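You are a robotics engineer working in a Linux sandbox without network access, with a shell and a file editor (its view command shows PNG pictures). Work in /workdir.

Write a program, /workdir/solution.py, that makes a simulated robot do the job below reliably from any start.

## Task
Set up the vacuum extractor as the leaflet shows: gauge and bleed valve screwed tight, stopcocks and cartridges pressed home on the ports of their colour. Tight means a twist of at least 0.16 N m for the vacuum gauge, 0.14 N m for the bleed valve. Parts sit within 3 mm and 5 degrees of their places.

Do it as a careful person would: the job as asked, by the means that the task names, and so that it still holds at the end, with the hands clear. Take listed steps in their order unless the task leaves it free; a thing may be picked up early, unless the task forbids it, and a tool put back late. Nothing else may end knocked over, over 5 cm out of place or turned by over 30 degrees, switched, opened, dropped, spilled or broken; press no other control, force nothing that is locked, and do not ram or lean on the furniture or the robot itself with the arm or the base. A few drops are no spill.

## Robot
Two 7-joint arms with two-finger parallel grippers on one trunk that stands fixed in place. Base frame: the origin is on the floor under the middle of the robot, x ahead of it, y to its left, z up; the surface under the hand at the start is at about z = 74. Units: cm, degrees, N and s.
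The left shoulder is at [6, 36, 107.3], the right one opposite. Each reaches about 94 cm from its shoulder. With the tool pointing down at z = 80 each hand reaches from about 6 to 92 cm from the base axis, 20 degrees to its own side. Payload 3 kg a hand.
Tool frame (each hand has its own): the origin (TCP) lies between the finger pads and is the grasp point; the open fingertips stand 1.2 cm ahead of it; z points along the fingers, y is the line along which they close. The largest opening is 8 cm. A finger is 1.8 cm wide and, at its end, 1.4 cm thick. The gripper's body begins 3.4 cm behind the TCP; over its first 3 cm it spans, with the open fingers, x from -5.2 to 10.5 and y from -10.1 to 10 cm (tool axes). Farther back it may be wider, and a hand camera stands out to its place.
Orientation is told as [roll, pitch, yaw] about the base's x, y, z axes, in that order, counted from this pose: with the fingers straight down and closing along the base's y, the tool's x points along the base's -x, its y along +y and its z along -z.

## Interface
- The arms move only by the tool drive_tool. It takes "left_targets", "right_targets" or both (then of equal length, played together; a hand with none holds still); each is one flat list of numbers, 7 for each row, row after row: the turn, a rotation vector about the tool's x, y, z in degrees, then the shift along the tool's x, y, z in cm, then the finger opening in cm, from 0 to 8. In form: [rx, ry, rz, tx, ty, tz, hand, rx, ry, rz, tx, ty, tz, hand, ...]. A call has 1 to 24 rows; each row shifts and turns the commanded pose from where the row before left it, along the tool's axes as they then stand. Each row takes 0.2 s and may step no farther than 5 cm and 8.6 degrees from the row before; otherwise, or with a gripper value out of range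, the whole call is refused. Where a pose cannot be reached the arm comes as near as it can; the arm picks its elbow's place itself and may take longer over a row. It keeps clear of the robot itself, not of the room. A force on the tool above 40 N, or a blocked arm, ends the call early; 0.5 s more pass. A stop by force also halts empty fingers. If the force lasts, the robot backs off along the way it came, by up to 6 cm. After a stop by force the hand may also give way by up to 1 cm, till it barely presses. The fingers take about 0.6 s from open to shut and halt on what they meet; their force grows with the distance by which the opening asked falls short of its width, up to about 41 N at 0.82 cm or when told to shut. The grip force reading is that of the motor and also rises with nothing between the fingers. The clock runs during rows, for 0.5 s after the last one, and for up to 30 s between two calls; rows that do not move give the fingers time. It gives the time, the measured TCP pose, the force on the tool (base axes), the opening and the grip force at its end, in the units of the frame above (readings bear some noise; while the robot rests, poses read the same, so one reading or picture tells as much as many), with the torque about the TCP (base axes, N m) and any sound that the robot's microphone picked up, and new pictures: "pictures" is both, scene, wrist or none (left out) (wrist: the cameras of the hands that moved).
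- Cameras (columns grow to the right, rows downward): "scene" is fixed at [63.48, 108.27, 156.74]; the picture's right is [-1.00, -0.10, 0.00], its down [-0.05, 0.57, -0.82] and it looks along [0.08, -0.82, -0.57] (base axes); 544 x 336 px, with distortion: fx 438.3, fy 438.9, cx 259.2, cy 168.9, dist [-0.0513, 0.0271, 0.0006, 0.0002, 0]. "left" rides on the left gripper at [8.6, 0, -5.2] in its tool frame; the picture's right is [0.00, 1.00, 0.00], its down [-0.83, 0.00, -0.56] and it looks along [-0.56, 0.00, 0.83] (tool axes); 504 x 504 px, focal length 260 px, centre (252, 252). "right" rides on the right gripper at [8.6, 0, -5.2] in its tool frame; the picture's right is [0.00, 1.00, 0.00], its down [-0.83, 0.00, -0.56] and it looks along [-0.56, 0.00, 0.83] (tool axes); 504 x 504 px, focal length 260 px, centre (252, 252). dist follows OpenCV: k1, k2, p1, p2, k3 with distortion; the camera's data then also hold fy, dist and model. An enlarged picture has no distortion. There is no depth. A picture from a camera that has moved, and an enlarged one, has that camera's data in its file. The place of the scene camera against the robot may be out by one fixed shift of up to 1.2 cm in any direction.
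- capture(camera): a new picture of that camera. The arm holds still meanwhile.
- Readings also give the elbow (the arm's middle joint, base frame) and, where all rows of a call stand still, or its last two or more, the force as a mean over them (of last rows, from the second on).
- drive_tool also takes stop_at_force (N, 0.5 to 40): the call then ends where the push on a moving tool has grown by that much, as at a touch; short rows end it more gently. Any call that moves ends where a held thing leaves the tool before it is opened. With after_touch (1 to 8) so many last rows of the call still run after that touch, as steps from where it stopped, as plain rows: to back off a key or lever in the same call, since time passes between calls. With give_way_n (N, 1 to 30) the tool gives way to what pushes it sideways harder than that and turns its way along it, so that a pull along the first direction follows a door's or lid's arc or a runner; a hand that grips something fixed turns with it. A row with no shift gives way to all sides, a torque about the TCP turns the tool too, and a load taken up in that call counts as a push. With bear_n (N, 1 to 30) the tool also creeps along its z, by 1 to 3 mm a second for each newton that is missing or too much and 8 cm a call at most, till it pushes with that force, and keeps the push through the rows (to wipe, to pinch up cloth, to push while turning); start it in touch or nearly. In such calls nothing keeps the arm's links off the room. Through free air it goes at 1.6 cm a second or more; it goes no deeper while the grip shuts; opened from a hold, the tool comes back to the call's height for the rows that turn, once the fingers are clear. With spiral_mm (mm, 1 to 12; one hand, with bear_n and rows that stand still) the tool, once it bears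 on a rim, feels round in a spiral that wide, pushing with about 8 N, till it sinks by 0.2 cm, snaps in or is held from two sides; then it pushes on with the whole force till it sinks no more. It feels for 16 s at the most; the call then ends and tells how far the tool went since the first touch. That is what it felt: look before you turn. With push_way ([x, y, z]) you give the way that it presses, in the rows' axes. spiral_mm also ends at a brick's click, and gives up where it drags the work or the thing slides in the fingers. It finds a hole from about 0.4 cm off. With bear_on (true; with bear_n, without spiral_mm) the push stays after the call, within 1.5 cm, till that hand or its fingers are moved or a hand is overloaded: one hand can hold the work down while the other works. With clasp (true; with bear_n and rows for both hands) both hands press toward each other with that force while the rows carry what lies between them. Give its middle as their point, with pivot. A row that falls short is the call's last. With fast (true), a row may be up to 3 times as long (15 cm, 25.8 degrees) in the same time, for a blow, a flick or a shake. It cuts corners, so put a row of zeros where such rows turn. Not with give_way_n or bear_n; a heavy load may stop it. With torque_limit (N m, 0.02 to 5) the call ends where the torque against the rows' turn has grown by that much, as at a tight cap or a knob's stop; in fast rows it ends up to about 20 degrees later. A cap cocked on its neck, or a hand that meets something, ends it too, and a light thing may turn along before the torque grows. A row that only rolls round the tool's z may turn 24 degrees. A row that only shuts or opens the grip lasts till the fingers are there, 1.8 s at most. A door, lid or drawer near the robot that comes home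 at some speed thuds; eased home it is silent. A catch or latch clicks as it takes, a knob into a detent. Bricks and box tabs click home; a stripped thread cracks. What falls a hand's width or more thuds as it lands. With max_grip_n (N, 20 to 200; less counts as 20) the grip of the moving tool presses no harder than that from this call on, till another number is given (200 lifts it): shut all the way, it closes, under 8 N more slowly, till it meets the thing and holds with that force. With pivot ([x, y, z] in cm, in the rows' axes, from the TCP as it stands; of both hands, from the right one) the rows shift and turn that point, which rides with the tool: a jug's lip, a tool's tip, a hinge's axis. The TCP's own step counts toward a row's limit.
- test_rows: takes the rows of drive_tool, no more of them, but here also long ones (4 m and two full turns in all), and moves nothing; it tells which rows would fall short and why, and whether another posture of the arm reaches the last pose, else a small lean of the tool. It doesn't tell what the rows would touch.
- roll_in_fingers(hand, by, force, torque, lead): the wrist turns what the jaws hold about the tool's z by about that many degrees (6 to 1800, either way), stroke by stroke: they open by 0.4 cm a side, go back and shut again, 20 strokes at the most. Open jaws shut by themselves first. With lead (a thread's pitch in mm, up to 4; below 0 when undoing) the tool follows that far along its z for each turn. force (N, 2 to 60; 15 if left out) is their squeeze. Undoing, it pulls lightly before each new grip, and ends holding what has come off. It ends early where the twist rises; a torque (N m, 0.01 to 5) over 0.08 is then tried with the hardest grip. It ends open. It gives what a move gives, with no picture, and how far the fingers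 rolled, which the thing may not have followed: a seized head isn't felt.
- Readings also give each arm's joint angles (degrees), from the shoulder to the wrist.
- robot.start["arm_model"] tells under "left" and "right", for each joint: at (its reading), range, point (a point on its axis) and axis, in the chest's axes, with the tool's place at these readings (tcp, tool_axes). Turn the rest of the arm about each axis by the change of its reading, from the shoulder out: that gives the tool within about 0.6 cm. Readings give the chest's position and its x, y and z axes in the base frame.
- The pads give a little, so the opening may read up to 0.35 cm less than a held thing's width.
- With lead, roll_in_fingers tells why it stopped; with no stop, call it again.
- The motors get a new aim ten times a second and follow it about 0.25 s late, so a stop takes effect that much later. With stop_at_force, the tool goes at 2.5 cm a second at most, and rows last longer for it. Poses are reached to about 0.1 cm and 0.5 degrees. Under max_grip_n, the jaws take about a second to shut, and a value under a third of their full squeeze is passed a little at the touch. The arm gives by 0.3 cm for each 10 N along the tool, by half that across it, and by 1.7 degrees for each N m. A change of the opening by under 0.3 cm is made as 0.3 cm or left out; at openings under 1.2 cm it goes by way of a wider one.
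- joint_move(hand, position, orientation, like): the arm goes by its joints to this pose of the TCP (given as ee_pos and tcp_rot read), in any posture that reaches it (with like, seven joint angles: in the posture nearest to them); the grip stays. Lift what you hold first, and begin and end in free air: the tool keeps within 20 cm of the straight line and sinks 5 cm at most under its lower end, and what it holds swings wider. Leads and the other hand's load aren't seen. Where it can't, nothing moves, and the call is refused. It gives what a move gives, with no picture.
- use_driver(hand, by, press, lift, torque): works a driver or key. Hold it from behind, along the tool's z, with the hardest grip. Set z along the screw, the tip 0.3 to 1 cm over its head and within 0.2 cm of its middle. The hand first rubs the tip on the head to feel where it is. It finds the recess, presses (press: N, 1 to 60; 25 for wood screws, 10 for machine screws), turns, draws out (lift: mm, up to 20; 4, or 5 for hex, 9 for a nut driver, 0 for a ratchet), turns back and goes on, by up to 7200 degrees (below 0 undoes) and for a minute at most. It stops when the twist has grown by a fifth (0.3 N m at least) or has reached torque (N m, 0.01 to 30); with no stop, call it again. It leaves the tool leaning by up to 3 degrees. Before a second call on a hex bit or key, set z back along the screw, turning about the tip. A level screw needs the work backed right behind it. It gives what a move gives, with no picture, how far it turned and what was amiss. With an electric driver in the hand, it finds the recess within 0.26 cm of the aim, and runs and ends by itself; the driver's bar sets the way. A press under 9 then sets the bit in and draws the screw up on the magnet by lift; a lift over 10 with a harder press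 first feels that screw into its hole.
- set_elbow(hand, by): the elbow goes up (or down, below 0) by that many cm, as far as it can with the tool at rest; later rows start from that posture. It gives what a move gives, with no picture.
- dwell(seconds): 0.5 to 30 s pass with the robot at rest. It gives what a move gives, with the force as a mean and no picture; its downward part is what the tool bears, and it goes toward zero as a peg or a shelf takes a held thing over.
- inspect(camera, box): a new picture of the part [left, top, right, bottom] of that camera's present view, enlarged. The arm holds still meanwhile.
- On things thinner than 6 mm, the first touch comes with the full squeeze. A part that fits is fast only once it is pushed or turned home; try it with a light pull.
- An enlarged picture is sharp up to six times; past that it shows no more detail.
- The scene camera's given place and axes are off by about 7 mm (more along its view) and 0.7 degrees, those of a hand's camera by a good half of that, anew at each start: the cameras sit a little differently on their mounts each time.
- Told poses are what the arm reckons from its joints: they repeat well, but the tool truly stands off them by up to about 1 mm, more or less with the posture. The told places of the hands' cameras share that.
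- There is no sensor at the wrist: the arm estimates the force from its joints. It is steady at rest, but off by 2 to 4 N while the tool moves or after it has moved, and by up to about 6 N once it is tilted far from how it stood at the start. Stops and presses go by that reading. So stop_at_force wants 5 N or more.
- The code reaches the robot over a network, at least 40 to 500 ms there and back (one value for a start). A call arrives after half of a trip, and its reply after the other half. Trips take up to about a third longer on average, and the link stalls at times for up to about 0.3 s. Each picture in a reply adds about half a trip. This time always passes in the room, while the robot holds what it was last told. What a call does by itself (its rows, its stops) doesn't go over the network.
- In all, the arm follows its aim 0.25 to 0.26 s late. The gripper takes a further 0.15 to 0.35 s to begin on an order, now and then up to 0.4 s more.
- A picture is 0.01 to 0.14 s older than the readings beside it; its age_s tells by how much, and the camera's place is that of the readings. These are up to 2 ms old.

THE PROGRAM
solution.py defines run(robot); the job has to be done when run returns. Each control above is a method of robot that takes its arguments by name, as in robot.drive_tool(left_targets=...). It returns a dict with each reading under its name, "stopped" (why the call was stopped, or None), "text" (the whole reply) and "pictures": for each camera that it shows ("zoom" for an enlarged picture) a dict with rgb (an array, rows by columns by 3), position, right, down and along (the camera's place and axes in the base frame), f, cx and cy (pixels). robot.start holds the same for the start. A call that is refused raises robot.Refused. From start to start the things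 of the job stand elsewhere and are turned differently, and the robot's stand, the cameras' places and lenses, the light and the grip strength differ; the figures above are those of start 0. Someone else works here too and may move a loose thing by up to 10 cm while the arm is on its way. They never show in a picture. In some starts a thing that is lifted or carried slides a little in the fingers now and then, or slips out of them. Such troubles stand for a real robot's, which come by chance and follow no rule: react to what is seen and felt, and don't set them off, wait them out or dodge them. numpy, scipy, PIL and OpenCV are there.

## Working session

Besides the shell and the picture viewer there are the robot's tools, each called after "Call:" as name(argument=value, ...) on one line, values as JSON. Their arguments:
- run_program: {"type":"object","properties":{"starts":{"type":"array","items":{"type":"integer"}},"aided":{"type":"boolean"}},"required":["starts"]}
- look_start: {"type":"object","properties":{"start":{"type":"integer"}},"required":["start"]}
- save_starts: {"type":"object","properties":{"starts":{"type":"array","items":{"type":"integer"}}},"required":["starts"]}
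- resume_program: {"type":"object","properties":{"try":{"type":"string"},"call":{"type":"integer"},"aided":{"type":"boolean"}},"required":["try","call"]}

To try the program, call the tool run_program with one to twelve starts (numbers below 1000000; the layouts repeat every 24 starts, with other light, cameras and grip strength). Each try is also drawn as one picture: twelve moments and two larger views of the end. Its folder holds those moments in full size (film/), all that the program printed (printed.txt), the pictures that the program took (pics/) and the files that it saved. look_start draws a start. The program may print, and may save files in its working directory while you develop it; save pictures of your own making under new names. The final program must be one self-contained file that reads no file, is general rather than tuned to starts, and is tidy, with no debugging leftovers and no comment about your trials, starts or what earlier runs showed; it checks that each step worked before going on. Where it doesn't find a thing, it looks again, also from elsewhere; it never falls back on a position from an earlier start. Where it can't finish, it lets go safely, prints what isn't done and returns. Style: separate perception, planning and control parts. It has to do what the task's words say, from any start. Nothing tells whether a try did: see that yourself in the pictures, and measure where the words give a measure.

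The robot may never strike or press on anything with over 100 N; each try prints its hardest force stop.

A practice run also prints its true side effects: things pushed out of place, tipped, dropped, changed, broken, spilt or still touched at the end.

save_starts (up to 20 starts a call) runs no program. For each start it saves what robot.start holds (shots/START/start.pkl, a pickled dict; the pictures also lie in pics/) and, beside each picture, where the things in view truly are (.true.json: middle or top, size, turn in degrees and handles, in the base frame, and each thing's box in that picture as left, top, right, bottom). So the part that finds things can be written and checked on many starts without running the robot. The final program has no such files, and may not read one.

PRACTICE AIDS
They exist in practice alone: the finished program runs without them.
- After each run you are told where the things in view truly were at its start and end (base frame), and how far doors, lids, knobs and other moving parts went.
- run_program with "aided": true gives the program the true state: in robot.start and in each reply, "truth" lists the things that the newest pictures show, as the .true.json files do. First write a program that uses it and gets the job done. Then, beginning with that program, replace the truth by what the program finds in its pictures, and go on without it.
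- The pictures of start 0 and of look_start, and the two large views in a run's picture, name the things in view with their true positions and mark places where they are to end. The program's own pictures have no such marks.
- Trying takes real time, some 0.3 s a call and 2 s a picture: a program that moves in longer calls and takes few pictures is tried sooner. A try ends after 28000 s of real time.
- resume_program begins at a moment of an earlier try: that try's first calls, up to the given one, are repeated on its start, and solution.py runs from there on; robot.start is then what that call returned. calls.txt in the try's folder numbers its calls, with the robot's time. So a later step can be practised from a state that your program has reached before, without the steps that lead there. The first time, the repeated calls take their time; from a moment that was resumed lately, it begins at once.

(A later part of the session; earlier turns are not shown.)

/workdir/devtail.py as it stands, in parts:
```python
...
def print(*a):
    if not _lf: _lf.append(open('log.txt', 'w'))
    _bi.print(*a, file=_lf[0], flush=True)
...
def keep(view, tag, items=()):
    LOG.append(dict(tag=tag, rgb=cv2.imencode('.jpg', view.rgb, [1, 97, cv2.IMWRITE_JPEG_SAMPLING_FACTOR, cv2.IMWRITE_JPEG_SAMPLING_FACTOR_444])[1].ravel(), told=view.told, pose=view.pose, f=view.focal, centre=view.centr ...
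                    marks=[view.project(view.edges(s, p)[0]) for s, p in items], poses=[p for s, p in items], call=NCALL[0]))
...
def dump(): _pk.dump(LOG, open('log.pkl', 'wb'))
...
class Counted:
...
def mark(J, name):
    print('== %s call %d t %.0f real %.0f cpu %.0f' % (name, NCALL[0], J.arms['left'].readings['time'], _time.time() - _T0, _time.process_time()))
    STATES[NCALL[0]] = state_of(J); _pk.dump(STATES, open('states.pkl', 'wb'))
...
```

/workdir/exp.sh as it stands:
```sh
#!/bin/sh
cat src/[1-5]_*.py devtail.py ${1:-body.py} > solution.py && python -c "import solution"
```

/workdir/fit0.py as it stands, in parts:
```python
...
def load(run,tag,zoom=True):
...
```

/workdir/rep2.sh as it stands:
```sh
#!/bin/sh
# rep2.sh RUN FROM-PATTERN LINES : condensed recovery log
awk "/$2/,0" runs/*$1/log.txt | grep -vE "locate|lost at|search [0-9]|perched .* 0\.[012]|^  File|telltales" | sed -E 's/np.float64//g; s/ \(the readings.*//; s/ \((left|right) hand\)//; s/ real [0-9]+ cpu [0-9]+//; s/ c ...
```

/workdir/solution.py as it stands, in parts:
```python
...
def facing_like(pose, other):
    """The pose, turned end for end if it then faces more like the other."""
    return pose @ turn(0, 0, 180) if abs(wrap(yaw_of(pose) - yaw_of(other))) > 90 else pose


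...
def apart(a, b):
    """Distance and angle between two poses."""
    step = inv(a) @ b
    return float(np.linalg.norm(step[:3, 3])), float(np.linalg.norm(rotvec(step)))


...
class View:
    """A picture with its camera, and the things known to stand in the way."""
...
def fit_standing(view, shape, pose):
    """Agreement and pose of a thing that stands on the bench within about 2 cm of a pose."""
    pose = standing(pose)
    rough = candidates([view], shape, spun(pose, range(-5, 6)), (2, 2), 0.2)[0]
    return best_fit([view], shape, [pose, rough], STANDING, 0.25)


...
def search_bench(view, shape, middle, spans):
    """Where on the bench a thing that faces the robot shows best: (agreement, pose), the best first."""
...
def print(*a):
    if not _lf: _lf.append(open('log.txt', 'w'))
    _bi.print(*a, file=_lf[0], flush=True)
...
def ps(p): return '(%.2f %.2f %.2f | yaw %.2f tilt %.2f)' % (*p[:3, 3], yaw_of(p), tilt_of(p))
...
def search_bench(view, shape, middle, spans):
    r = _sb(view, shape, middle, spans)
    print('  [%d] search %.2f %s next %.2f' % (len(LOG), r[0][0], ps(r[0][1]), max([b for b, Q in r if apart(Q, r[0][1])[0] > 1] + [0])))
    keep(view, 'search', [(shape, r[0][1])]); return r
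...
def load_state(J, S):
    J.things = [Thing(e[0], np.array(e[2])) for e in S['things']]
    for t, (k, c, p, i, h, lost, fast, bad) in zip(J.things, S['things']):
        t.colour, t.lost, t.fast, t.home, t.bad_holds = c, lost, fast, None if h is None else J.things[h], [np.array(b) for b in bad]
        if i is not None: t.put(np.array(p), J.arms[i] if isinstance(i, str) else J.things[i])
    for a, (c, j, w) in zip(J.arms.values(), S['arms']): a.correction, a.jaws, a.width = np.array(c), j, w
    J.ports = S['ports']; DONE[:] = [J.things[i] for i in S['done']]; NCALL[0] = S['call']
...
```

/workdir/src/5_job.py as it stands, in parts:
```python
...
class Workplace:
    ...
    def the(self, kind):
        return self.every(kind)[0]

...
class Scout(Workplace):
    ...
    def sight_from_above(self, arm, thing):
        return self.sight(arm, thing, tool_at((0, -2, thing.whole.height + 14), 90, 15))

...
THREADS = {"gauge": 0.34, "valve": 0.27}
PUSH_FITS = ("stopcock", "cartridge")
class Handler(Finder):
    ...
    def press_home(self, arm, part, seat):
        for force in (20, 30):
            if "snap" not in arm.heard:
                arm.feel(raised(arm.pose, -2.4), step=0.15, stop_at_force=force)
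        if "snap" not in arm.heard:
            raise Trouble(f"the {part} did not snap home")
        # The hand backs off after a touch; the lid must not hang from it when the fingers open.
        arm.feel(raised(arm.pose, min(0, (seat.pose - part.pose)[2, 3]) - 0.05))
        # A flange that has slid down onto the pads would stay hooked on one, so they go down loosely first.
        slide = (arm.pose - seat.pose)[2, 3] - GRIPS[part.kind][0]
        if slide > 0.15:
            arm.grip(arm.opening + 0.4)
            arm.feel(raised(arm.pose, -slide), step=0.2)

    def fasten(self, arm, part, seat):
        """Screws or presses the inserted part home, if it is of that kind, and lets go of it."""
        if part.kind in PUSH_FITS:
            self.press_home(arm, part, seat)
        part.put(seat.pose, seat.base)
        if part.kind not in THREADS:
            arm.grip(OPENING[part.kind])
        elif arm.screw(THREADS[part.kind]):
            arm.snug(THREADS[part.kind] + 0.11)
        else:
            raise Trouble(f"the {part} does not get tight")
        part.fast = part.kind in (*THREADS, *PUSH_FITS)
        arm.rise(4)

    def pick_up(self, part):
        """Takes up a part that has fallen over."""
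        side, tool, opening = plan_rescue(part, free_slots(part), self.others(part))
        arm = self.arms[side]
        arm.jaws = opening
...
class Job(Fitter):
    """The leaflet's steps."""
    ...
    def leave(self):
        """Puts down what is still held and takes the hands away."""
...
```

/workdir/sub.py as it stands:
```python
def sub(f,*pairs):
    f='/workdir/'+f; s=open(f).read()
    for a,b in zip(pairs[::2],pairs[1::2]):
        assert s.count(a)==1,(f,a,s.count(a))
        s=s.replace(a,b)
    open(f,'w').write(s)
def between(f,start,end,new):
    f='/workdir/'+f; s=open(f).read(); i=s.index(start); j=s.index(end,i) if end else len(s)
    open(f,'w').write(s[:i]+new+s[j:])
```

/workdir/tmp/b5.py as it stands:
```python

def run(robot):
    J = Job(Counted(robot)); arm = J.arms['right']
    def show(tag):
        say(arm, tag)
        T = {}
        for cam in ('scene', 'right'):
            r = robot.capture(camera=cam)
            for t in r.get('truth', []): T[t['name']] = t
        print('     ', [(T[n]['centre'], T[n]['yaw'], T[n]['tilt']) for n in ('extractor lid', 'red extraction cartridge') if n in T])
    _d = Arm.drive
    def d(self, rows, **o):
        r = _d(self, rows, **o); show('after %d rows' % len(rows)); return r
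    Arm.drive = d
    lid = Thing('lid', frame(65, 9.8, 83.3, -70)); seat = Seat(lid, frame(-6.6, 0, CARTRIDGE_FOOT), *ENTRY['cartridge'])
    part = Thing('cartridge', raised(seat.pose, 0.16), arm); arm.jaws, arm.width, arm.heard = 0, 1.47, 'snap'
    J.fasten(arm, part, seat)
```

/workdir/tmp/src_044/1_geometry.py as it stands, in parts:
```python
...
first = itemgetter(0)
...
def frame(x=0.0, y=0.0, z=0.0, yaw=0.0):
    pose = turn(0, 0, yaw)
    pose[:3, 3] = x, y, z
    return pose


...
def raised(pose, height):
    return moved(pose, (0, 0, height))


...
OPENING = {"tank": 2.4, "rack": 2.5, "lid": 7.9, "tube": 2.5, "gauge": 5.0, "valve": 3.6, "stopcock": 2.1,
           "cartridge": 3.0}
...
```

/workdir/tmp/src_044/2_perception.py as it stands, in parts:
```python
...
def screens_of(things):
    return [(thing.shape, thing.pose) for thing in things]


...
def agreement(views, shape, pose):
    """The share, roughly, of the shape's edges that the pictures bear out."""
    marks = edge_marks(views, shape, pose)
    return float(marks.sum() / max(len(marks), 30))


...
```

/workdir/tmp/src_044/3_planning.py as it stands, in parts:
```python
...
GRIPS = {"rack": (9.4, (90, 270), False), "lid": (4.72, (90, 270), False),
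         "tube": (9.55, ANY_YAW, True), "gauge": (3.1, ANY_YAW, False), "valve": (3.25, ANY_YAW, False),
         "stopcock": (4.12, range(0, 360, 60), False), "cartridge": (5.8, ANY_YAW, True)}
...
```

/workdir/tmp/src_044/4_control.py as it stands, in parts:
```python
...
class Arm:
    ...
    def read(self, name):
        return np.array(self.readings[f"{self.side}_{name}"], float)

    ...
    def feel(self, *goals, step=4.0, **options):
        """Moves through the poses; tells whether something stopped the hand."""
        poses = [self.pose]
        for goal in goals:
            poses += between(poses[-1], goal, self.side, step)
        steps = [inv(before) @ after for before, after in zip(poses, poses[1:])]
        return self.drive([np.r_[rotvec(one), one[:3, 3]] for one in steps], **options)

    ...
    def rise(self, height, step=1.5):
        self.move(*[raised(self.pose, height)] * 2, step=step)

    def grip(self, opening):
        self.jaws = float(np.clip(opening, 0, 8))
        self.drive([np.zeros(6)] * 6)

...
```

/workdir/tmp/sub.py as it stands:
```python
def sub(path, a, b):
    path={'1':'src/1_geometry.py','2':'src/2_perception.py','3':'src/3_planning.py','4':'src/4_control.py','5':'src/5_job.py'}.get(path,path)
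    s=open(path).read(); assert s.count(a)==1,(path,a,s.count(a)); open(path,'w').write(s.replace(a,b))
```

Call:
resume_program(try="045_start195", call=294, aided=true)

```text
start 195: the program ran to its end; ended at 722 s after 15 calls; force stops 0; side effects: none; picture: runs/048_start195/film.png
truly, at the start (base frame, cm): extractor tank middle [74.7, 7.0, 79.8], turned -58.0 degrees; collection rack middle [61.7, 39.4, 79.0], turned -92.0 degrees; collection tube middle [85.0, 39.9, 79.3], turned -95.0 degrees; collection tube middle [84.6, 35.4, 79.3], turned -95.0 degrees; collection tube middle [84.1, 30.9, 79.3], turned -95.0 degrees; collection tube middle [83.7, 26.4, 79.3], turned -95.0 degrees; extractor lid middle [59.0, -20.7, 76.6], turned -94.0 degrees; vacuum gauge middle [70.7, 31.5, 76.5], turned -68.0 degrees; bleed valve middle [72.9, 25.9, 76.4], turned -68.0 degrees; red stopcock middle [72.8, -17.6, 76.3], turned -102.0 degrees; yellow stopcock middle [74.6, -8.8, 76.3], turned -102.0 degrees; green stopcock middle [71.8, -22.0, 76.3], turned -102.0 degrees; blue stopcock middle [73.7, -13.2, 76.3], turned -102.0 degrees; red extraction cartridge middle [81.4, -18.3, 78.2], turned -82.0 degrees; yellow extraction cartridge middle [82.6, -27.2, 78.2], turned -82.0 degrees; green extraction cartridge middle [80.8, -13.8, 78.2], turned -82.0 degrees
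truly, at the end (base frame, cm): extractor tank middle [64.9, 9.8, 79.8], turned -70.0 degrees; collection rack middle [64.9, 9.8, 80.0], turned -70.0 degrees; extractor lid middle [65.0, 9.9, 85.9], turned -70.0 degrees; vacuum gauge middle [61.5, 19.6, 89.4], turned -70.0 degrees; bleed valve middle [68.5, 0.1, 89.3], turned -30.0 degrees; red stopcock middle [62.4, 15.9, 88.7], turned -70.0 degrees; yellow stopcock middle [63.7, 12.4, 88.7], turned -70.0 degrees; green stopcock middle [65.6, 7.1, 88.7], turned -71.0 degrees; blue stopcock middle [66.8, 3.5, 88.7], turned -70.0 degrees; red extraction cartridge middle [62.8, 16.1, 93.2], turned -18.0 degrees; yellow extraction cartridge middle [82.6, -27.2, 78.2], turned -82.0 degrees; green extraction cartridge middle [80.7, -13.8, 78.2], turned -82.0 degrees; blue extraction cartridge middle [82.0, -22.7, 78.2], turned -82.0 degrees; gauge block middle [71.8, 28.7, 74.8], turned -68.0 degrees; collection tube block middle [84.4, 33.2, 75.7], turned -95.0 degrees; leaflet middle [100.5, 18.0, 87.3], turned -94.0 degrees
```

```bash
cd /workdir && cat runs/048_start195/log.txt
```

```text
    drive {}  call 1 t 712.3 [63.07, 16.0, 96.37] [0.3, 0.8, 169.4] F [-0.8, -1.2, -1.1] Tz 0.01 o 1.47 25.2  snap
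after 1 rows call 1 t 712.3 [63.07, 16.0, 96.37] [0.3, 0.8, 169.4] F [-0.8, -1.2, -1.1] Tz 0.01 o 1.47 25.2  
      [([65.0, 9.9, 86.0], -70.0, 0), ([62.8, 16.1, 93.4], -18.0, 0)]
after 6 rows call 2 t 715.0 [63.09, 16.0, 96.42] [0.2, 0.8, 169.4] F [-1.0, -0.8, -0.8] Tz -0.02 o 2.02 18.2  
      [([65.0, 9.9, 85.9], -70.0, 0), ([62.7, 16.1, 93.3], -18.0, 0)]
after 6 rows call 3 t 717.0 [63.13, 16.06, 96.31] [0.0, 0.9, 169.4] F [-2.7, -2.0, 13.0] Tz 0.0 o 2.02 18.8  
      [([65.0, 9.9, 85.9], -70.0, 0), ([62.8, 16.1, 93.2], -18.0, 1)]
after 6 rows call 4 t 719.8 [63.13, 16.06, 96.33] [0.0, 0.9, 169.4] F [-1.4, -0.9, -0.6] Tz 0.0 o 3.01 0.1  
      [([65.0, 9.9, 85.9], -70.0, 0), ([62.8, 16.1, 93.2], -18.0, 0)]
after 4 rows call 5 t 721.4 [63.07, 16.06, 99.34] [0.6, 0.9, 169.4] F [-0.7, -2.3, -1.5] Tz 0.15 o 3.01 0.0  
      [([65.0, 9.9, 85.9], -70.0, 0), ([62.8, 16.1, 93.2], -18.0, 0)]
    !short 0.99 cm 0.6 deg [ 63.1  16.1 100.3] [ -0.  -1.  -0. 169.] margin 2.3 time: 721.4 left_ee_pos: [51.96, 41.96, 110.03] left_tcp_rot: [0.2, 0.1, -30.1] left_ft_force: [1.1, -0.2, 0.8] left_wrist_torque: [0.23, 0.21, -0.13] left_opening: 3.92 left_finger_force: 0.0 left_jo
```

```bash
cd /workdir && python - <<'E'
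exec(open('tmp/sub.py').read())
sub('5', '''        # A flange that has slid down onto the pads would stay hooked on one, so they go down loosely first.
        slide = (arm.pose - seat.pose)[2, 3] - GRIPS[part.kind][0]
        if slide > 0.15:
            arm.grip(arm.opening + 0.4)
            arm.feel(raised(arm.pose, -slide), step=0.2)
''', '')
sub('5', '''        part.fast = part.kind in (*THREADS, *PUSH_FITS)
        arm.rise(4)
''', '''        part.fast = part.kind in (*THREADS, *PUSH_FITS)
        slide = (arm.pose - seat.pose)[2, 3] - GRIPS[part.kind][0]
        if part.kind == "cartridge" and slide > 0.15:
            # A flange that has slid down onto the pads may still hang on one; going down to the usual grip frees it.
            arm.feel(*[raised(arm.pose, -slide)] * 4, step=0.3)
        arm.rise(4)
''')
E
sed -i 's/raised(seat.pose, 0.16), arm); arm.jaws, arm.width, arm.heard = 0, 1.47/raised(seat.pose, 0.0), arm); arm.jaws, arm.width, arm.heard = (0 if arm.opening < 2 else 3), 1.47/' tmp/b5.py; ./exp.sh tmp/b5.py
```

```text
(no output)
```

Call:
resume_program(try="045_start195", call=296, aided=true)

```text
start 195: the program ran to its end; ended at 721 s after 12 calls; force stops 0; side effects: none; picture: runs/049_start195/film.png
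truly, at the start (base frame, cm): extractor tank middle [74.7, 7.0, 79.8], turned -58.0 degrees; collection rack middle [61.7, 39.4, 79.0], turned -92.0 degrees; collection tube middle [85.0, 39.9, 79.3], turned -95.0 degrees; collection tube middle [84.6, 35.4, 79.3], turned -95.0 degrees; collection tube middle [84.1, 30.9, 79.3], turned -95.0 degrees; collection tube middle [83.7, 26.4, 79.3], turned -95.0 degrees; extractor lid middle [59.0, -20.7, 76.6], turned -94.0 degrees; vacuum gauge middle [70.7, 31.5, 76.5], turned -68.0 degrees; bleed valve middle [72.9, 25.9, 76.4], turned -68.0 degrees; red stopcock middle [72.8, -17.6, 76.3], turned -102.0 degrees; yellow stopcock middle [74.6, -8.8, 76.3], turned -102.0 degrees; green stopcock middle [71.8, -22.0, 76.3], turned -102.0 degrees; blue stopcock middle [73.7, -13.2, 76.3], turned -102.0 degrees; red extraction cartridge middle [81.4, -18.3, 78.2], turned -82.0 degrees; yellow extraction cartridge middle [82.6, -27.2, 78.2], turned -82.0 degrees; green extraction cartridge middle [80.8, -13.8, 78.2], turned -82.0 degrees
truly, at the end (base frame, cm): extractor tank middle [64.9, 9.8, 79.8], turned -70.0 degrees; collection rack middle [64.9, 9.8, 80.0], turned -70.0 degrees; extractor lid middle [65.0, 9.9, 85.9], turned -70.0 degrees; vacuum gauge middle [61.5, 19.7, 89.4], turned -70.0 degrees; bleed valve middle [68.5, 0.1, 89.3], turned -30.0 degrees; red stopcock middle [62.4, 16.0, 88.7], turned -70.0 degrees; yellow stopcock middle [63.7, 12.4, 88.7], turned -70.0 degrees; green stopcock middle [65.6, 7.1, 88.7], turned -71.0 degrees; blue stopcock middle [66.8, 3.5, 88.7], turned -70.0 degrees; red extraction cartridge middle [62.8, 16.2, 93.3], turned -18.0 degrees; yellow extraction cartridge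 middle [82.6, -27.2, 78.2], turned -82.0 degrees; green extraction cartridge middle [80.7, -13.8, 78.2], turned -82.0 degrees; blue extraction cartridge middle [82.0, -22.7, 78.2], turned -82.0 degrees; gauge block middle [71.8, 28.7, 74.8], turned -68.0 degrees; collection tube block middle [84.4, 33.2, 75.7], turned -95.0 degrees; leaflet middle [100.5, 18.0, 87.3], turned -94.0 degrees
```

Call:
resume_program(try="045_start195", call=294, aided=true)

```text
start 195: the program ran to its end; ended at 719 s after 12 calls; force stops 0; side effects: none; picture: runs/050_start195/film.png
truly, at the start (base frame, cm): extractor tank middle [74.7, 7.0, 79.8], turned -58.0 degrees; collection rack middle [61.7, 39.4, 79.0], turned -92.0 degrees; collection tube middle [85.0, 39.9, 79.3], turned -95.0 degrees; collection tube middle [84.6, 35.4, 79.3], turned -95.0 degrees; collection tube middle [84.1, 30.9, 79.3], turned -95.0 degrees; collection tube middle [83.7, 26.4, 79.3], turned -95.0 degrees; extractor lid middle [59.0, -20.7, 76.6], turned -94.0 degrees; vacuum gauge middle [70.7, 31.5, 76.5], turned -68.0 degrees; bleed valve middle [72.9, 25.9, 76.4], turned -68.0 degrees; red stopcock middle [72.8, -17.6, 76.3], turned -102.0 degrees; yellow stopcock middle [74.6, -8.8, 76.3], turned -102.0 degrees; green stopcock middle [71.8, -22.0, 76.3], turned -102.0 degrees; blue stopcock middle [73.7, -13.2, 76.3], turned -102.0 degrees; red extraction cartridge middle [81.4, -18.3, 78.2], turned -82.0 degrees; yellow extraction cartridge middle [82.6, -27.2, 78.2], turned -82.0 degrees; green extraction cartridge middle [80.8, -13.8, 78.2], turned -82.0 degrees
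truly, at the end (base frame, cm): extractor tank middle [64.9, 9.8, 79.8], turned -70.0 degrees; collection rack middle [64.9, 9.8, 80.0], turned -70.0 degrees; extractor lid middle [65.0, 9.9, 85.9], turned -70.0 degrees; vacuum gauge middle [61.5, 19.7, 89.4], turned -70.0 degrees; bleed valve middle [68.5, 0.1, 89.3], turned -30.0 degrees; red stopcock middle [62.4, 16.0, 88.7], turned -70.0 degrees; yellow stopcock middle [63.7, 12.4, 88.7], turned -70.0 degrees; green stopcock middle [65.6, 7.1, 88.7], turned -71.0 degrees; blue stopcock middle [66.8, 3.5, 88.7], turned -70.0 degrees; red extraction cartridge middle [62.8, 16.2, 93.3], turned -18.0 degrees; yellow extraction cartridge middle [82.6, -27.2, 78.2], turned -82.0 degrees; green extraction cartridge middle [80.7, -13.8, 78.2], turned -82.0 degrees; blue extraction cartridge middle [82.0, -22.7, 78.2], turned -82.0 degrees; gauge block middle [71.8, 28.7, 74.8], turned -68.0 degrees; collection tube block middle [84.4, 33.2, 75.7], turned -95.0 degrees; leaflet middle [100.5, 18.0, 87.3], turned -94.0 degrees
```

```bash
cd /workdir && cut -c1-200 runs/049_start195/log.txt; echo;  cut -c1-200 runs/050_start195/log.txt
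```

```text
after 1 rows call 1 t 715.3 [63.09, 16.03, 96.22] [0.3, 0.7, 169.4] F [-1.8, -2.2, -1.0] Tz 0.01 o 2.95 0.1  
      [([65.0, 9.9, 86.0], -70.0, 1), ([62.9, 16.4, 93.3], -18.0, 5)]
after 6 rows call 2 t 717.4 [63.09, 16.03, 96.22] [0.3, 0.7, 169.4] F [-1.9, -2.2, -1.0] Tz 0.01 o 2.95 0.2  
      [([65.0, 9.9, 86.0], -70.0, 1), ([62.9, 16.4, 93.3], -18.0, 5)]
after 6 rows call 3 t 719.4 [63.1, 16.05, 95.39] [0.2, 0.7, 169.4] F [0.0, -1.0, 3.4] Tz 0.04 o 2.97 0.0  
      [([65.0, 9.9, 85.9], -70.0, 0), ([62.8, 16.2, 93.3], -18.0, 2)]
after 4 rows call 4 t 721.0 [63.06, 16.08, 99.4] [0.2, 0.7, 169.4] F [-0.4, -2.5, -1.4] Tz 0.05 o 2.97 0.1  
      [([65.0, 9.9, 85.9], -70.0, 0), ([62.8, 16.2, 93.3], -18.0, 2)]

    drive {}  call 1 t 712.3 [63.09, 15.99, 96.46] [0.4, 0.8, 169.4] F [-0.7, -1.2, -2.4] Tz 0.0 o 1.47 24.8  snap
after 1 rows call 1 t 712.3 [63.09, 15.99, 96.46] [0.4, 0.8, 169.4] F [-0.7, -1.2, -2.4] Tz 0.0 o 1.47 24.8  
      [([65.0, 9.8, 86.1], -70.0, 1), ([62.8, 16.0, 93.5], -18.0, 0)]
after 6 rows call 2 t 714.6 [63.1, 15.96, 96.48] [0.4, 0.8, 169.4] F [-1.3, -0.9, -1.4] Tz 0.0 o 2.95 0.1  
      [([65.0, 9.8, 86.2], -70.0, 1), ([62.9, 16.4, 93.6], -18.0, 6)]
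after 7 rows call 3 t 716.8 [63.08, 16.0, 95.43] [0.3, 0.8, 169.4] F [-0.6, -0.9, 4.1] Tz 0.02 o 2.97 0.0  
      [([65.0, 9.9, 85.9], -70.0, 0), ([62.8, 16.2, 93.3], -18.0, 3)]
after 4 rows call 4 t 718.4 [63.05, 16.08, 99.4] [0.3, 0.8, 169.4] F [-0.4, -1.1, 0.1] Tz -0.06 o 2.97 0.1  
      [([65.0, 9.9, 85.9], -70.0, 0), ([62.8, 16.2, 93.3], -18.0, 3)]
```

```bash
cd /workdir && python - <<'E'
exec(open('tmp/sub.py').read())
sub('5', '''        slide = (arm.pose - seat.pose)[2, 3] - GRIPS[part.kind][0]
        if part.kind == "cartridge" and slide > 0.15:
            # A flange that has slid down onto the pads may still hang on one; going down to the usual grip frees it.
            arm.feel(*[raised(arm.pose, -slide)] * 4, step=0.3)
        arm.rise(4)
''', '''        if part.kind == "cartridge":
            self.unhook(arm, part)
        arm.rise(4)

    def unhook(self, arm, part):
        """Frees and straightens a part that has slid in the fingers, as its flange may stay hooked on an open pad."""
        slide = (arm.pose - part.pose)[2, 3] - GRIPS[part.kind][0]
        if slide > 0.25:
            arm.feel(*[raised(arm.pose, -slide)] * 2, step=0.3)
            arm.grip(0)
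            arm.grip(OPENING[part.kind])
''')
E
./exp.sh tmp/b5.py; awk 'length>120' src/*.py
```

```text
(no output)
```

Call:
resume_program(try="045_start195", call=294, aided=true)

```text
start 195: the program ran to its end; ended at 723 s after 18 calls; force stops 0; side effects: none; picture: runs/051_start195/film.png
truly, at the start (base frame, cm): extractor tank middle [74.7, 7.0, 79.8], turned -58.0 degrees; collection rack middle [61.7, 39.4, 79.0], turned -92.0 degrees; collection tube middle [85.0, 39.9, 79.3], turned -95.0 degrees; collection tube middle [84.6, 35.4, 79.3], turned -95.0 degrees; collection tube middle [84.1, 30.9, 79.3], turned -95.0 degrees; collection tube middle [83.7, 26.4, 79.3], turned -95.0 degrees; extractor lid middle [59.0, -20.7, 76.6], turned -94.0 degrees; vacuum gauge middle [70.7, 31.5, 76.5], turned -68.0 degrees; bleed valve middle [72.9, 25.9, 76.4], turned -68.0 degrees; red stopcock middle [72.8, -17.6, 76.3], turned -102.0 degrees; yellow stopcock middle [74.6, -8.8, 76.3], turned -102.0 degrees; green stopcock middle [71.8, -22.0, 76.3], turned -102.0 degrees; blue stopcock middle [73.7, -13.2, 76.3], turned -102.0 degrees; red extraction cartridge middle [81.4, -18.3, 78.2], turned -82.0 degrees; yellow extraction cartridge middle [82.6, -27.2, 78.2], turned -82.0 degrees; green extraction cartridge middle [80.8, -13.8, 78.2], turned -82.0 degrees
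truly, at the end (base frame, cm): extractor tank middle [64.9, 9.8, 79.8], turned -70.0 degrees; collection rack middle [64.9, 9.8, 80.0], turned -70.0 degrees; extractor lid middle [65.0, 9.9, 85.9], turned -70.0 degrees; vacuum gauge middle [61.5, 19.7, 89.4], turned -70.0 degrees; bleed valve middle [68.5, 0.1, 89.3], turned -30.0 degrees; red stopcock middle [62.4, 16.0, 88.7], turned -70.0 degrees; yellow stopcock middle [63.7, 12.4, 88.7], turned -70.0 degrees; green stopcock middle [65.6, 7.1, 88.7], turned -71.0 degrees; blue stopcock middle [66.8, 3.5, 88.7], turned -70.0 degrees; red extraction cartridge middle [62.8, 16.1, 93.3], turned -18.0 degrees; yellow extraction cartridge middle [82.6, -27.2, 78.2], turned -82.0 degrees; green extraction cartridge middle [80.7, -13.8, 78.2], turned -82.0 degrees; blue extraction cartridge middle [82.0, -22.7, 78.2], turned -82.0 degrees; gauge block middle [71.8, 28.7, 74.8], turned -68.0 degrees; collection tube block middle [84.4, 33.2, 75.7], turned -95.0 degrees; leaflet middle [100.5, 18.0, 87.3], turned -94.0 degrees
```

```bash
cd /workdir && cut -c1-200 runs/051_start195/log.txt; grep -h "inserted stopcock\|inserted lid" runs/043*/log.txt | head -12; grep -h "measure_held.*cartridge" runs/04[3]*/log.txt runs/03[789]*/log.txt | sed 's/.*change \[\(.*\)\] rot.*/\1/' | awk '{print $3}' | sort -n | awk '{a[NR]=$1} END {print NR; for (i=1;i<=6;i++) printf "%s ", a[i]; print "...", a[int(NR/2)], "..."; for (i=NR-25;i<=NR;i++) printf "%s ", a[i]}'
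```

```text
    drive {}  call 1 t 712.3 [63.09, 15.99, 96.46] [0.4, 0.8, 169.4] F [-0.7, -1.2, -2.4] Tz 0.0 o 1.47 24.8  snap
after 1 rows call 1 t 712.3 [63.09, 15.99, 96.46] [0.4, 0.8, 169.4] F [-0.7, -1.2, -2.4] Tz 0.0 o 1.47 24.8  
      [([65.0, 9.8, 86.1], -70.0, 1), ([62.8, 16.0, 93.5], -18.0, 0)]
after 6 rows call 2 t 714.6 [63.1, 15.96, 96.48] [0.4, 0.8, 169.4] F [-1.3, -0.9, -1.4] Tz 0.0 o 2.95 0.1  
      [([65.0, 9.8, 86.2], -70.0, 1), ([62.9, 16.4, 93.6], -18.0, 6)]
after 5 rows call 3 t 716.4 [63.12, 15.98, 95.42] [0.3, 0.8, 169.4] F [-0.5, -0.9, 4.1] Tz 0.04 o 2.97 0.1  
      [([65.0, 9.9, 85.9], -70.0, 0), ([62.8, 16.2, 93.3], -18.0, 3)]
after 6 rows call 4 t 718.8 [63.11, 15.99, 95.43] [0.3, 0.8, 169.4] F [-0.5, -0.8, 4.2] Tz 0.0 o 1.47 25.1  
      [([65.0, 9.9, 85.9], -70.0, 0), ([62.8, 16.1, 93.3], -18.0, 0)]
after 6 rows call 5 t 721.0 [63.11, 15.99, 95.43] [0.3, 0.8, 169.4] F [-0.5, -0.9, 4.0] Tz 0.02 o 2.97 0.0  
      [([65.0, 9.9, 85.9], -70.0, 0), ([62.8, 16.1, 93.3], -18.0, 0)]
after 4 rows call 6 t 722.7 [63.07, 16.07, 99.45] [0.3, 0.8, 169.4] F [-0.9, -2.0, 0.1] Tz 0.01 o 2.97 0.1  
      [([65.0, 9.9, 85.9], -70.0, 0), ([62.8, 16.1, 93.3], -18.0, 0)]
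    inserted lid (0.01 -0.00 0.42 | yaw 0.05 tilt 0.09) lean 1 yaw -59 o 3.96
    inserted lid (0.02 0.06 0.25 | yaw 0.02 tilt 0.15) lean 0 yaw -60 o 2.48
    inserted lid (-0.01 0.00 0.12 | yaw -0.19 tilt 0.18) lean 0 yaw 100 o 1.0
    inserted lid (-0.01 -0.02 0.15 | yaw 0.05 tilt 0.14) lean 0 yaw 100 o 1.0
    inserted lid (0.02 0.00 0.09 | yaw 0.16 tilt 0.12) lean 1 yaw 40 o 1.0
    inserted stopcock holder (0.00 0.05 0.06 | yaw 0.24 tilt 0.14) lean 32 yaw 115 o 1.12
    inserted lid (0.05 0.03 0.10 | yaw -0.16 tilt 0.36) lean 1 yaw 100 o 1.0
    inserted lid (0.01 -0.01 0.37 | yaw 0.10 tilt 0.10) lean 11 yaw 160 o 1.46
    inserted lid (0.03 -0.04 0.25 | yaw -0.23 tilt 0.40) lean 1 yaw 110 o 1.46
    inserted lid (-0.04 0.01 0.28 | yaw -0.01 tilt 0.28) lean 1 yaw 60 o 1.46
    inserted lid (-0.01 0.01 0.30 | yaw 0.40 tilt 0.15) lean 0 yaw 70 o 1.46
    inserted lid (0.03 0.01 0.39 | yaw 0.24 tilt 0.02) lean 0 yaw -59 o 3.9
184
-0.07 -0.06 -0.06 -0.06 -0.06 -0.05 ... -0. ...
0.03 0.03 0.03 0.04 0.04 0.04 0.04 0.04 0.04 0.04 0.04 0.04 0.04 0.05 0.05 0.05 0.05 0.05 0.06 0.07 0.07 0.73 0.74 0.78 0.82 0.84 
```

```bash
cd /workdir && sed -i 's/if slide > 0.25:/if slide > 0.3:/' src/5_job.py && cat > tmp/b6.py <<'E'

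Job.unhook = lambda self, arm, part: None
def run(robot):
    J = Job(Counted(robot))
    try:
        for name, step in J.steps: step()
        print('DONE')
    except Exception:
        print(_tb.format_exc()[-300:])
    tank, lid = J.the('tank'), J.the('lid')
    for side in ('right', 'left'):
        view = J.sight_from_above(J.arms[side], tank); view.screens += screens_of(lid.family); keep(view, 'check', [(tank.shape, tank.pose)])
        print('CHECK', [round(agreement([view], tank.shape, tank.pose @ frame(x, y, 0, a)), 2) for x, y, a in ((0, 0, 0), (1, 0, 0), (-1, 0, 0), (3, 0, 0), (-3, 0, 0), (0, 1, 0), (0, -1, 0), (0, 3, 0), (0, -3, 0), (0, 0, 5), (0, 0, -5), (8, 0, 0))])
    J.leave(); mark(J, 'end'); dump()
E
./exp.sh tmp/b6.py
```

```text
(no output)
```

Call:
run_program(starts=[195,193])

```text
start 195: the program ran to its end; ended at 830 s after 360 calls; force stops 0; side effects: none; picture: runs/052_start195/film.png
truly, at the start (base frame, cm): extractor tank middle [74.7, 7.0, 79.8], turned -58.0 degrees; collection rack middle [61.7, 39.4, 79.0], turned -92.0 degrees; collection tube middle [85.0, 39.9, 79.3], turned -95.0 degrees; collection tube middle [84.6, 35.4, 79.3], turned -95.0 degrees; collection tube middle [84.1, 30.9, 79.3], turned -95.0 degrees; collection tube middle [83.7, 26.4, 79.3], turned -95.0 degrees; extractor lid middle [59.0, -20.7, 76.6], turned -94.0 degrees; vacuum gauge middle [70.7, 31.5, 76.5], turned -68.0 degrees; bleed valve middle [72.9, 25.9, 76.4], turned -68.0 degrees; red stopcock middle [72.8, -17.6, 76.3], turned -102.0 degrees; yellow stopcock middle [74.6, -8.8, 76.3], turned -102.0 degrees; green stopcock middle [71.8, -22.0, 76.3], turned -102.0 degrees; blue stopcock middle [73.7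, -13.2, 76.3], turned -102.0 degrees; red extraction cartridge middle [81.4, -18.3, 78.2], turned -82.0 degrees; yellow extraction cartridge middle [82.6, -27.2, 78.2], turned -82.0 degrees; green extraction cartridge middle [80.8, -13.8, 78.2], turned -82.0 degrees
truly, at the end (base frame, cm): extractor tank middle [64.9, 9.8, 79.8], turned -70.0 degrees; collection rack middle [64.9, 9.9, 80.0], turned -70.0 degrees; collection tube middle [63.9, 12.6, 80.2], turned -99.0 degrees; collection tube middle [65.9, 7.3, 80.2], turned -69.0 degrees; collection tube middle [62.6, 16.0, 80.2], turned -99.0 degrees; collection tube middle [67.3, 3.7, 80.2], turned -42.0 degrees; extractor lid middle [64.8, 9.7, 85.9], turned -70.0 degrees; vacuum gauge middle [61.3, 19.4, 89.4], turned -69.0 degrees; bleed valve middle [68.4, -0.1, 89.3], turned -29.0 degrees; red stopcock middle [62.2, 15.7, 88.7], turned -70.0 degrees; yellow stopcock middle [63.5, 12.2, 88.7], turned -69.0 degrees; green stopcock middle [65.4, 6.9, 88.7], turned -71.0 degrees; blue stopcock middle [66.7, 3.3, 88.7], turned -69.0 degrees; red extraction cartridge middle [62.6, 15.9, 93.2], turned -40.0 degrees; yellow extraction cartridge middle [63.9, 12.3, 93.3], turned -61.0 degrees; green extraction cartridge middle [65.8, 7.0, 93.4], turned -81.0 degrees

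start 193: the program ran to its end; ended at 1004 s after 356 calls; force stops 0; side effects: none; picture: runs/052_start193/film.png
truly, at the start (base frame, cm): extractor tank middle [78.9, 7.4, 79.8], turned -98.0 degrees; collection rack middle [60.9, 24.0, 79.0], turned -87.0 degrees; collection tube middle [81.1, 39.4, 79.3], turned -58.0 degrees; collection tube middle [83.5, 35.6, 79.3], turned -58.0 degrees; collection tube middle [85.8, 31.7, 79.3], turned -58.0 degrees; collection tube middle [88.2, 27.9, 79.3], turned -58.0 degrees; extractor lid middle [58.5, -18.9, 76.6], turned -89.0 degrees; vacuum gauge middle [69.3, 25.7, 76.5], turned -95.0 degrees; bleed valve middle [68.7, 19.7, 76.4], turned -95.0 degrees; red stopcock middle [72.9, -17.5, 76.3], turned -66.0 degrees; yellow stopcock middle [69.2, -9.3, 76.3], turned -66.0 degrees; green stopcock middle [74.8, -21.6, 76.3], turned -66.0 degrees; blue stopcock middle [71.1, -13.4, 76.3], turned -66.0 degrees; red extraction cartridge middle [83.7, -19.6, 78.2], turned -81.0 degrees; yellow extraction cartridge middle [85.1, -28.5, 78.2], turned -81.0 degrees; green extraction cartridge middle [82.9, -15.2, 78.2], turned -81.0 degrees
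truly, at the end (base frame, cm): extractor tank middle [60.0, 8.1, 79.8], turned -80.0 degrees; collection rack middle [60.1, 8.0, 80.0], turned -80.0 degrees; collection tube middle [59.6, 10.7, 80.2], turned -40.0 degrees; collection tube middle [60.5, 5.2, 80.2], turned -40.0 degrees; collection tube middle [58.8, 14.5, 80.2], turned -29.0 degrees; collection tube middle [61.3, 1.4, 80.2], turned -29.0 degrees; extractor lid middle [60.0, 8.0, 85.9], turned -80.0 degrees; vacuum gauge middle [58.2, 18.3, 89.4], turned -81.0 degrees; bleed valve middle [61.8, -2.2, 89.3], turned -20.0 degrees; red stopcock middle [58.5, 14.4, 88.7], turned -80.0 degrees; yellow stopcock middle [59.1, 10.7, 88.7], turned -80.0 degrees; green stopcock middle [60.1, 5.2, 88.7], turned -80.0 degrees; blue stopcock middle [60.7, 1.4, 88.7], turned -79.0 degrees; red extraction cartridge middle [58.9, 14.5, 93.2], turned -80.0 degrees; yellow extraction cartridge middle [59.5, 10.8, 93.2], turned -150.0 degrees; green extraction cartridge middle [60.5, 5.3, 93.3], turned 170.0 degrees
```

```bash
cd /workdir && for s in 195 193; do tail -22 runs/052_start$s/log.txt | cut -c1-200; echo; done; ./rep2.sh 052_start193 "== rack" 40 200
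```

```text
  [97] locate tank 0.68 (64.69 9.90 74.02 | yaw -70.03 tilt 0.01) change [ 0.01 -0.1   0.01] rot [-0.05  0.    0.12] 
  [98] measure_held green cartridge 0.78 (65.76 7.23 92.37 | yaw -79.83 tilt 0.22) change [ 0.    0.02 -0.01] rot [ 0.19 -0.17  0.  ] 
  [99] measure_seat lid 0.80 (64.77 9.76 83.33 | yaw -69.98 tilt 0.04) change [ 0.01 -0.   -0.  ] rot [ 0.    0.01 -0.02] 
    drive {'stop_at_force': 12}  call 332 t 775.4 [65.83, 7.14, 95.75] [0.5, -0.1, 59.4] F [-0.5, 0.0, -1.7] Tz 0.03 o 1.47 24.7 row 5 (right hand): touch snap
    inserted lid (-0.02 0.01 0.36 | yaw -0.35 tilt 0.29) lean 1 yaw 59 o 1.47
  [100] measure_seated green cartridge 0.79 (65.75 7.12 89.74 | yaw -79.98 tilt 0.44) change [0.01 0.02 0.16] rot [-0.37  0.17  0.  ] 
== blue cartridge call 336 t 780 real 1157 cpu 102
  [101] locate cartridge holder 0.82 (81.67 -20.51 74.01 | yaw -82.03 tilt 0.01) change [ 0.02 -0.01  0.01] rot [-0.01 -0.    0.  ] 
  [102] measure blue cartridge 0.85 (81.97 -22.74 74.54 | yaw -82.03 tilt 0.02) change [ 0.01 -0.02  0.  ] rot [-0.03  0.    0.  ] blue
    grasp blue cartridge o 1.47 call 343
  [103] locate tank 0.63 (64.74 9.91 74.02 | yaw -69.84 tilt 0.05) change [ 0.    0.06 -0.01] rot [0.04 0.05 0.19] 
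  [104] measure_held blue cartridge 0.84 (67.18 3.67 92.51 | yaw -60.33 tilt 0.73) change [-0.02 -0.01 -0.01] rot [ 0.27 -0.28 -0.  ] 
  [105] measure_seat lid 0.70 (64.80 9.78 83.32 | yaw -69.79 tilt 0.11) change [-0.01 -0.01 -0.  ] rot [ 0.01  0.01 -0.  ] 
    drive {'stop_at_force': 12}  call 350 t 803.6 [67.14, 3.59, 95.58] [0.4, 0.6, 80.5] F [-0.5, 0.0, -1.7] Tz 0.01 o 1.47 25.1 row 5 (right hand): touch snap
    inserted lid (0.04 -0.02 0.34 | yaw 0.06 tilt 0.55) lean 1 yaw 80 o 1.47
  [106] measure_seated blue cartridge 0.79 (67.09 3.48 89.59 | yaw -59.78 tilt 0.59) change [ 0.08 -0.04  0.03] rot [-0.62 -0.24  0.01] 
DONE
  [107] locate tank 0.70 (64.76 9.83 73.99 | yaw -69.84 tilt 0.06) change [ 0.08 -0.01 -0.03] rot [-0.08 -0.06 -0.01] 
CHECK [0.28, 0.23, 0.25, 0.14, 0.17, 0.16, 0.08, -0.08, 0.03, 0.08, 0.13, 0.17]
  [109] locate tank 0.75 (64.69 9.87 73.97 | yaw -69.92 tilt 0.07) change [-0.06 -0.05 -0.02] rot [-0.01  0.   -0.08] 
CHECK [0.24, 0.14, 0.17, 0.05, 0.13, 0.27, 0.11, -0.06, 0.0, 0.24, 0.23, 0.13]
== end call 360 t 830 real 1225 cpu 112

  [97] locate tank 0.69 (60.04 8.09 74.00 | yaw -79.89 tilt 0.07) change [-0.02  0.01  0.01] rot [ 0.04 -0.01  0.04] 
  [98] measure_held green cartridge 0.72 (60.49 5.43 92.42 | yaw 170.18 tilt 1.04) change [-0.01  0.05 -0.02] rot [ 0.74 -0.24 -0.1 ] 
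  [99] measure_seat lid 0.80 (59.99 8.09 83.31 | yaw -79.91 tilt 0.10) change [ 0.   -0.01 -0.  ] rot [ 0.01 -0.   -0.  ] 
    drive {'stop_at_force': 12}  call 328 t 936.6 [60.54, 5.35, 95.59] [0.6, 10.0, 60.1] F [-0.1, 1.4, -2.5] Tz -0.11 o 1.44 38.8 row 5 (right hand): touch snap
    inserted lid (0.01 -0.02 0.30 | yaw 0.00 tilt 0.17) lean 10 yaw 60 o 1.44
  [100] measure_seated green cartridge 0.82 (60.44 5.31 89.59 | yaw 170.09 tilt 0.15) change [0.02 0.03 0.03] rot [-0.06 -0.23  0.  ] 
== blue cartridge call 332 t 942 real 1265 cpu 114
  [101] locate cartridge holder 0.69 (84.05 -21.88 73.99 | yaw -80.58 tilt 0.01) change [ 0.02 -0.04 -0.03] rot [ 0.   -0.01  0.02] 
  [102] measure blue cartridge 0.85 (84.41 -24.11 74.51 | yaw -80.58 tilt 0.03) change [ 0.01 -0.01  0.  ] rot [ 0.04 -0.01  0.  ] blue
    grasp blue cartridge o 1.44 call 339
  [103] locate tank 0.70 (60.02 8.03 74.01 | yaw -79.99 tilt 0.05) change [ 0.05 -0.04  0.01] rot [-0.01  0.03 -0.1 ] 
  [104] measure_held blue cartridge 0.79 (61.16 1.68 92.41 | yaw -149.62 tilt 0.77) change [-0.02 -0.02 -0.04] rot [ 0.69 -0.18 -0.12] 
  [105] measure_seat lid 0.66 (59.96 8.03 83.31 | yaw -80.00 tilt 0.09) change [-0.   -0.   -0.01] rot [ 0.01 -0.    0.01] 
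    drive {'stop_at_force': 12}  call 346 t 973.2 [61.17, 1.5, 95.28] [0.5, 9.7, 79.9] F [0.9, 1.4, 0.0] Tz -0.07 o 1.44 39.3 row 5 (right hand): touch snap
    inserted lid (-0.02 0.04 0.02 | yaw 0.32 tilt 0.30) lean 10 yaw 80 o 1.44
  [106] measure_seated blue cartridge 0.83 (61.10 1.50 89.57 | yaw -150.00 tilt 0.23) change [0.01 0.02 0.01] rot [-0.26 -0.05  0.  ] 
DONE
  [107] locate tank 0.72 (60.10 8.01 74.03 | yaw -79.93 tilt 0.05) change [0.03 0.08 0.02] rot [-0.02 -0.05  0.06] 
CHECK [0.3, 0.2, 0.28, 0.13, 0.23, 0.11, 0.15, -0.06, 0.02, 0.3, 0.32, 0.14]
  [109] locate tank 0.71 (60.10 7.95 73.98 | yaw -80.17 tilt 0.06) change [ 0.06 -0.02 -0.05] rot [-0.05 -0.01 -0.25] 
CHECK [0.32, 0.2, 0.28, 0.15, 0.22, 0.12, 0.15, -0.04, 0.01, 0.27, 0.25, 0.17]
== end call 356 t 1003 real 1341 cpu 124

== rack call 36 t 101
== tank call 36 t 101
  [11] measure rack 0.86 (60.96 23.98 74.03 | yaw -86.92 tilt 0.10) rot [-0.04 -0.07  0.04] 
    grasp rack o 1.33 call 43
  [13] measure_held rack 0.75 (79.04 7.38 87.73 | yaw -98.02 tilt 0.22) rot [ 0.03 -0.06 -0.  ] 
    drive {'stop_at_force': 8}  call 52 t 147.9 [79.09, 7.21, 84.37] [-0.1, -0.2, -8.1] F [-0.7, 0.4, -0.6] Tz 0.09 o 1.33 38.9 row 21: touch 
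    inserted tank (0.05 0.09 0.02 | yaw 0.13 tilt 0.28) lean 0 yaw -8 o 1.33
  [14] measure_seated rack 0.73 (79.02 7.28 75.02 | yaw -97.67 tilt 0.11) rot [ 0.04 -0.11  0.28] 
== tube call 55 t 152
  [16] measure tube 0.71 (81.18 39.38 74.58 | yaw -58.50 tilt 0.05) rot [ 0.02 -0.02  0.  ] 
    grasp tube o 1.52 call 62
  [18] measure_held tube 0.68 (79.36 10.12 83.01 | yaw -58.00 tilt 0.17) rot [0.28 0.1  0.  ] 
  [19] measure_seat rack 0.80 (79.03 7.28 75.00 | yaw -97.56 tilt 0.02) rot [ 0.01  0.   -0.19] 
    drive {'stop_at_force': 6}  call 69 t 183.4 [79.36, 9.95, 85.07] [0.1, 0.0, -57.3] F [-0.3, 1.3, 0.1] Tz 0.01 o 1.52 39.0 row 13: touch 
    inserted rack (0.02 -0.06 0.05 | yaw 0.06 tilt 0.24) lean 0 yaw -57 o 1.52
  [20] measure_seated tube 0.64 (79.42 9.96 75.48 | yaw -57.56 tilt 0.11) rot [-0.06 -0.07 -0.  ] 
== tube call 72 t 188
  [22] measure tube 0.76 (83.51 35.55 74.57 | yaw -58.43 tilt 0.05) rot [ 0.03 -0.02  0.  ] 
    grasp tube o 1.52 call 79
  [24] measure_held tube 0.63 (78.74 4.54 82.90 | yaw -57.61 tilt 0.25) rot [ 0.15 -0.05 -0.06] 
  [25] measure_seat rack 0.79 (79.02 7.26 75.02 | yaw -97.65 tilt 0.05) rot [ 0.01 -0.02  0.  ] 
    drive {'stop_at_force': 6}  call 86 t 222.1 [78.65, 4.44, 84.99] [0.3, -10.2, -57.6] F [-1.0, 0.9, 0.8] Tz 0.08 o 1.52 39.3 row 13: touch 
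    inserted rack (0.04 0.06 0.06 | yaw 0.11 tilt 0.15) lean 10 yaw -58 o 1.52
  [26] measure_seated tube 0.65 (78.61 4.54 75.46 | yaw -57.65 tilt 0.12) rot [-0.   -0.07 -0.  ] 
== tube call 89 t 226
  [28] measure tube 0.83 (85.84 31.68 74.51 | yaw -58.45 tilt 0.12) rot [-0.   -0.09 -0.  ] 
    grasp tube o 1.48 call 96
  [30] measure_held tube 0.77 (79.98 13.87 82.99 | yaw -47.75 tilt 0.20) rot [-0.24  0.25 -0.09] 
  [31] measure_seat rack 0.57 (79.00 7.30 75.03 | yaw -97.73 tilt 0.04) rot [ 0.01  0.   -0.02] 
    drive {'stop_at_force': 6}  call 103 t 256.8 [79.83, 13.82, 84.95] [0.2, 10.0, -147.2] F [-0.4, 0.6, 1.0] Tz 0.16 o 1.48 38.9 row 13: touch 
    inserted rack (-0.06 0.00 0.01 | yaw 0.40 tilt 0.16) lean 10 yaw -147 o 1.48
  [32] measure_seated tube 0.76 (79.84 13.81 75.42 | yaw -47.73 tilt 0.22) rot [-0.19 -0.11 -0.  ] 
== tube call 106 t 261
  [34] measure tube 0.83 (88.21 27.85 74.50 | yaw -58.43 tilt 0.11) rot [ 0.03 -0.09 -0.  ] 
    grasp tube o 1.48 call 113
  [36] measure_held tube 0.78 (78.14 0.74 82.94 | yaw -47.88 tilt 0.33) rot [-0.15  0.26 -0.11] 
  [37] measure_seat rack 0.60 (79.00 7.28 75.00 | yaw -97.53 tilt 0.09) rot [ 0.01 -0.02 -0.01] 
    drive {'stop_at_force': 6}  call 120 t 290.1 [78.18, 0.7, 84.87] [0.3, 19.6, -147.0] F [1.2, 0.2, 1.7] Tz 0.14 o 1.48 38.9 row 13: touch 
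    inserted rack (0.10 0.00 0.03 | yaw 0.21 tilt 0.29) lean 20 yaw -147 o 1.48
  [38] measure_seated tube 0.68 (78.16 0.62 75.44 | yaw -47.53 tilt 0.15) rot [-0.12 -0.04 -0.  ] 
```

```bash
cd /workdir && cat > tmp/x1.py <<'E'
import json, pickle, numpy as np
from PIL import Image
exec(open('solution.py').read().replace("open('log.txt', 'w')", "__import__('sys').stdout"))
class R: start = {}; Refused = Exception
S = pickle.load(open('runs/052_start195/states.pkl', 'rb')); keys = sorted(S)
for pic, key in (('349', keys[-4]), ('421', keys[-1])):
    J = Job(R); load_state(J, S[key]); tank, lid = J.the('tank'), J.the('lid'); before = tank.pose
    d = json.load(open(f'runs/045_start195/pics/{pic}_zoom.json')); d['rgb'] = np.array(Image.open(f'runs/045_start195/pics/{pic}_zoom.png').convert('RGB'))
    view = View(d, J.arms['right'].correction)
    m, P = search_bench(view, tank.whole, before[:2, 3], (8, 8))[0]; m, tank.pose = fit_standing(view, tank.whole, facing_like(P, before))
    view.screens += screens_of(lid.family)
    print(pic, round(m, 2), ps(tank.pose), np.round(apart(before, tank.pose), 1), 'old', round(agreement([view], tank.shape, before), 2), 'new', round(agreement([view], tank.shape, tank.pose), 2))
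E
OMP_NUM_THREADS=1 python -c "exec(open('tmp/x1.py').read())"
```

```text
  [0] search 0.73 (64.27 14.08 74.00 | yaw -74.23 tilt 0.21) next 0.32
349 0.73 (64.25 14.11 74.00 | yaw -74.18 tilt 0.07) [4.2 4.2] old 0.2 new 0.32
  [1] search 0.66 (62.77 11.90 74.02 | yaw -103.78 tilt 0.35) next 0.32
421 0.66 (62.74 11.86 74.01 | yaw -103.81 tilt 0.15) [ 2.8 33.9] old 0.22 new 0.01
```

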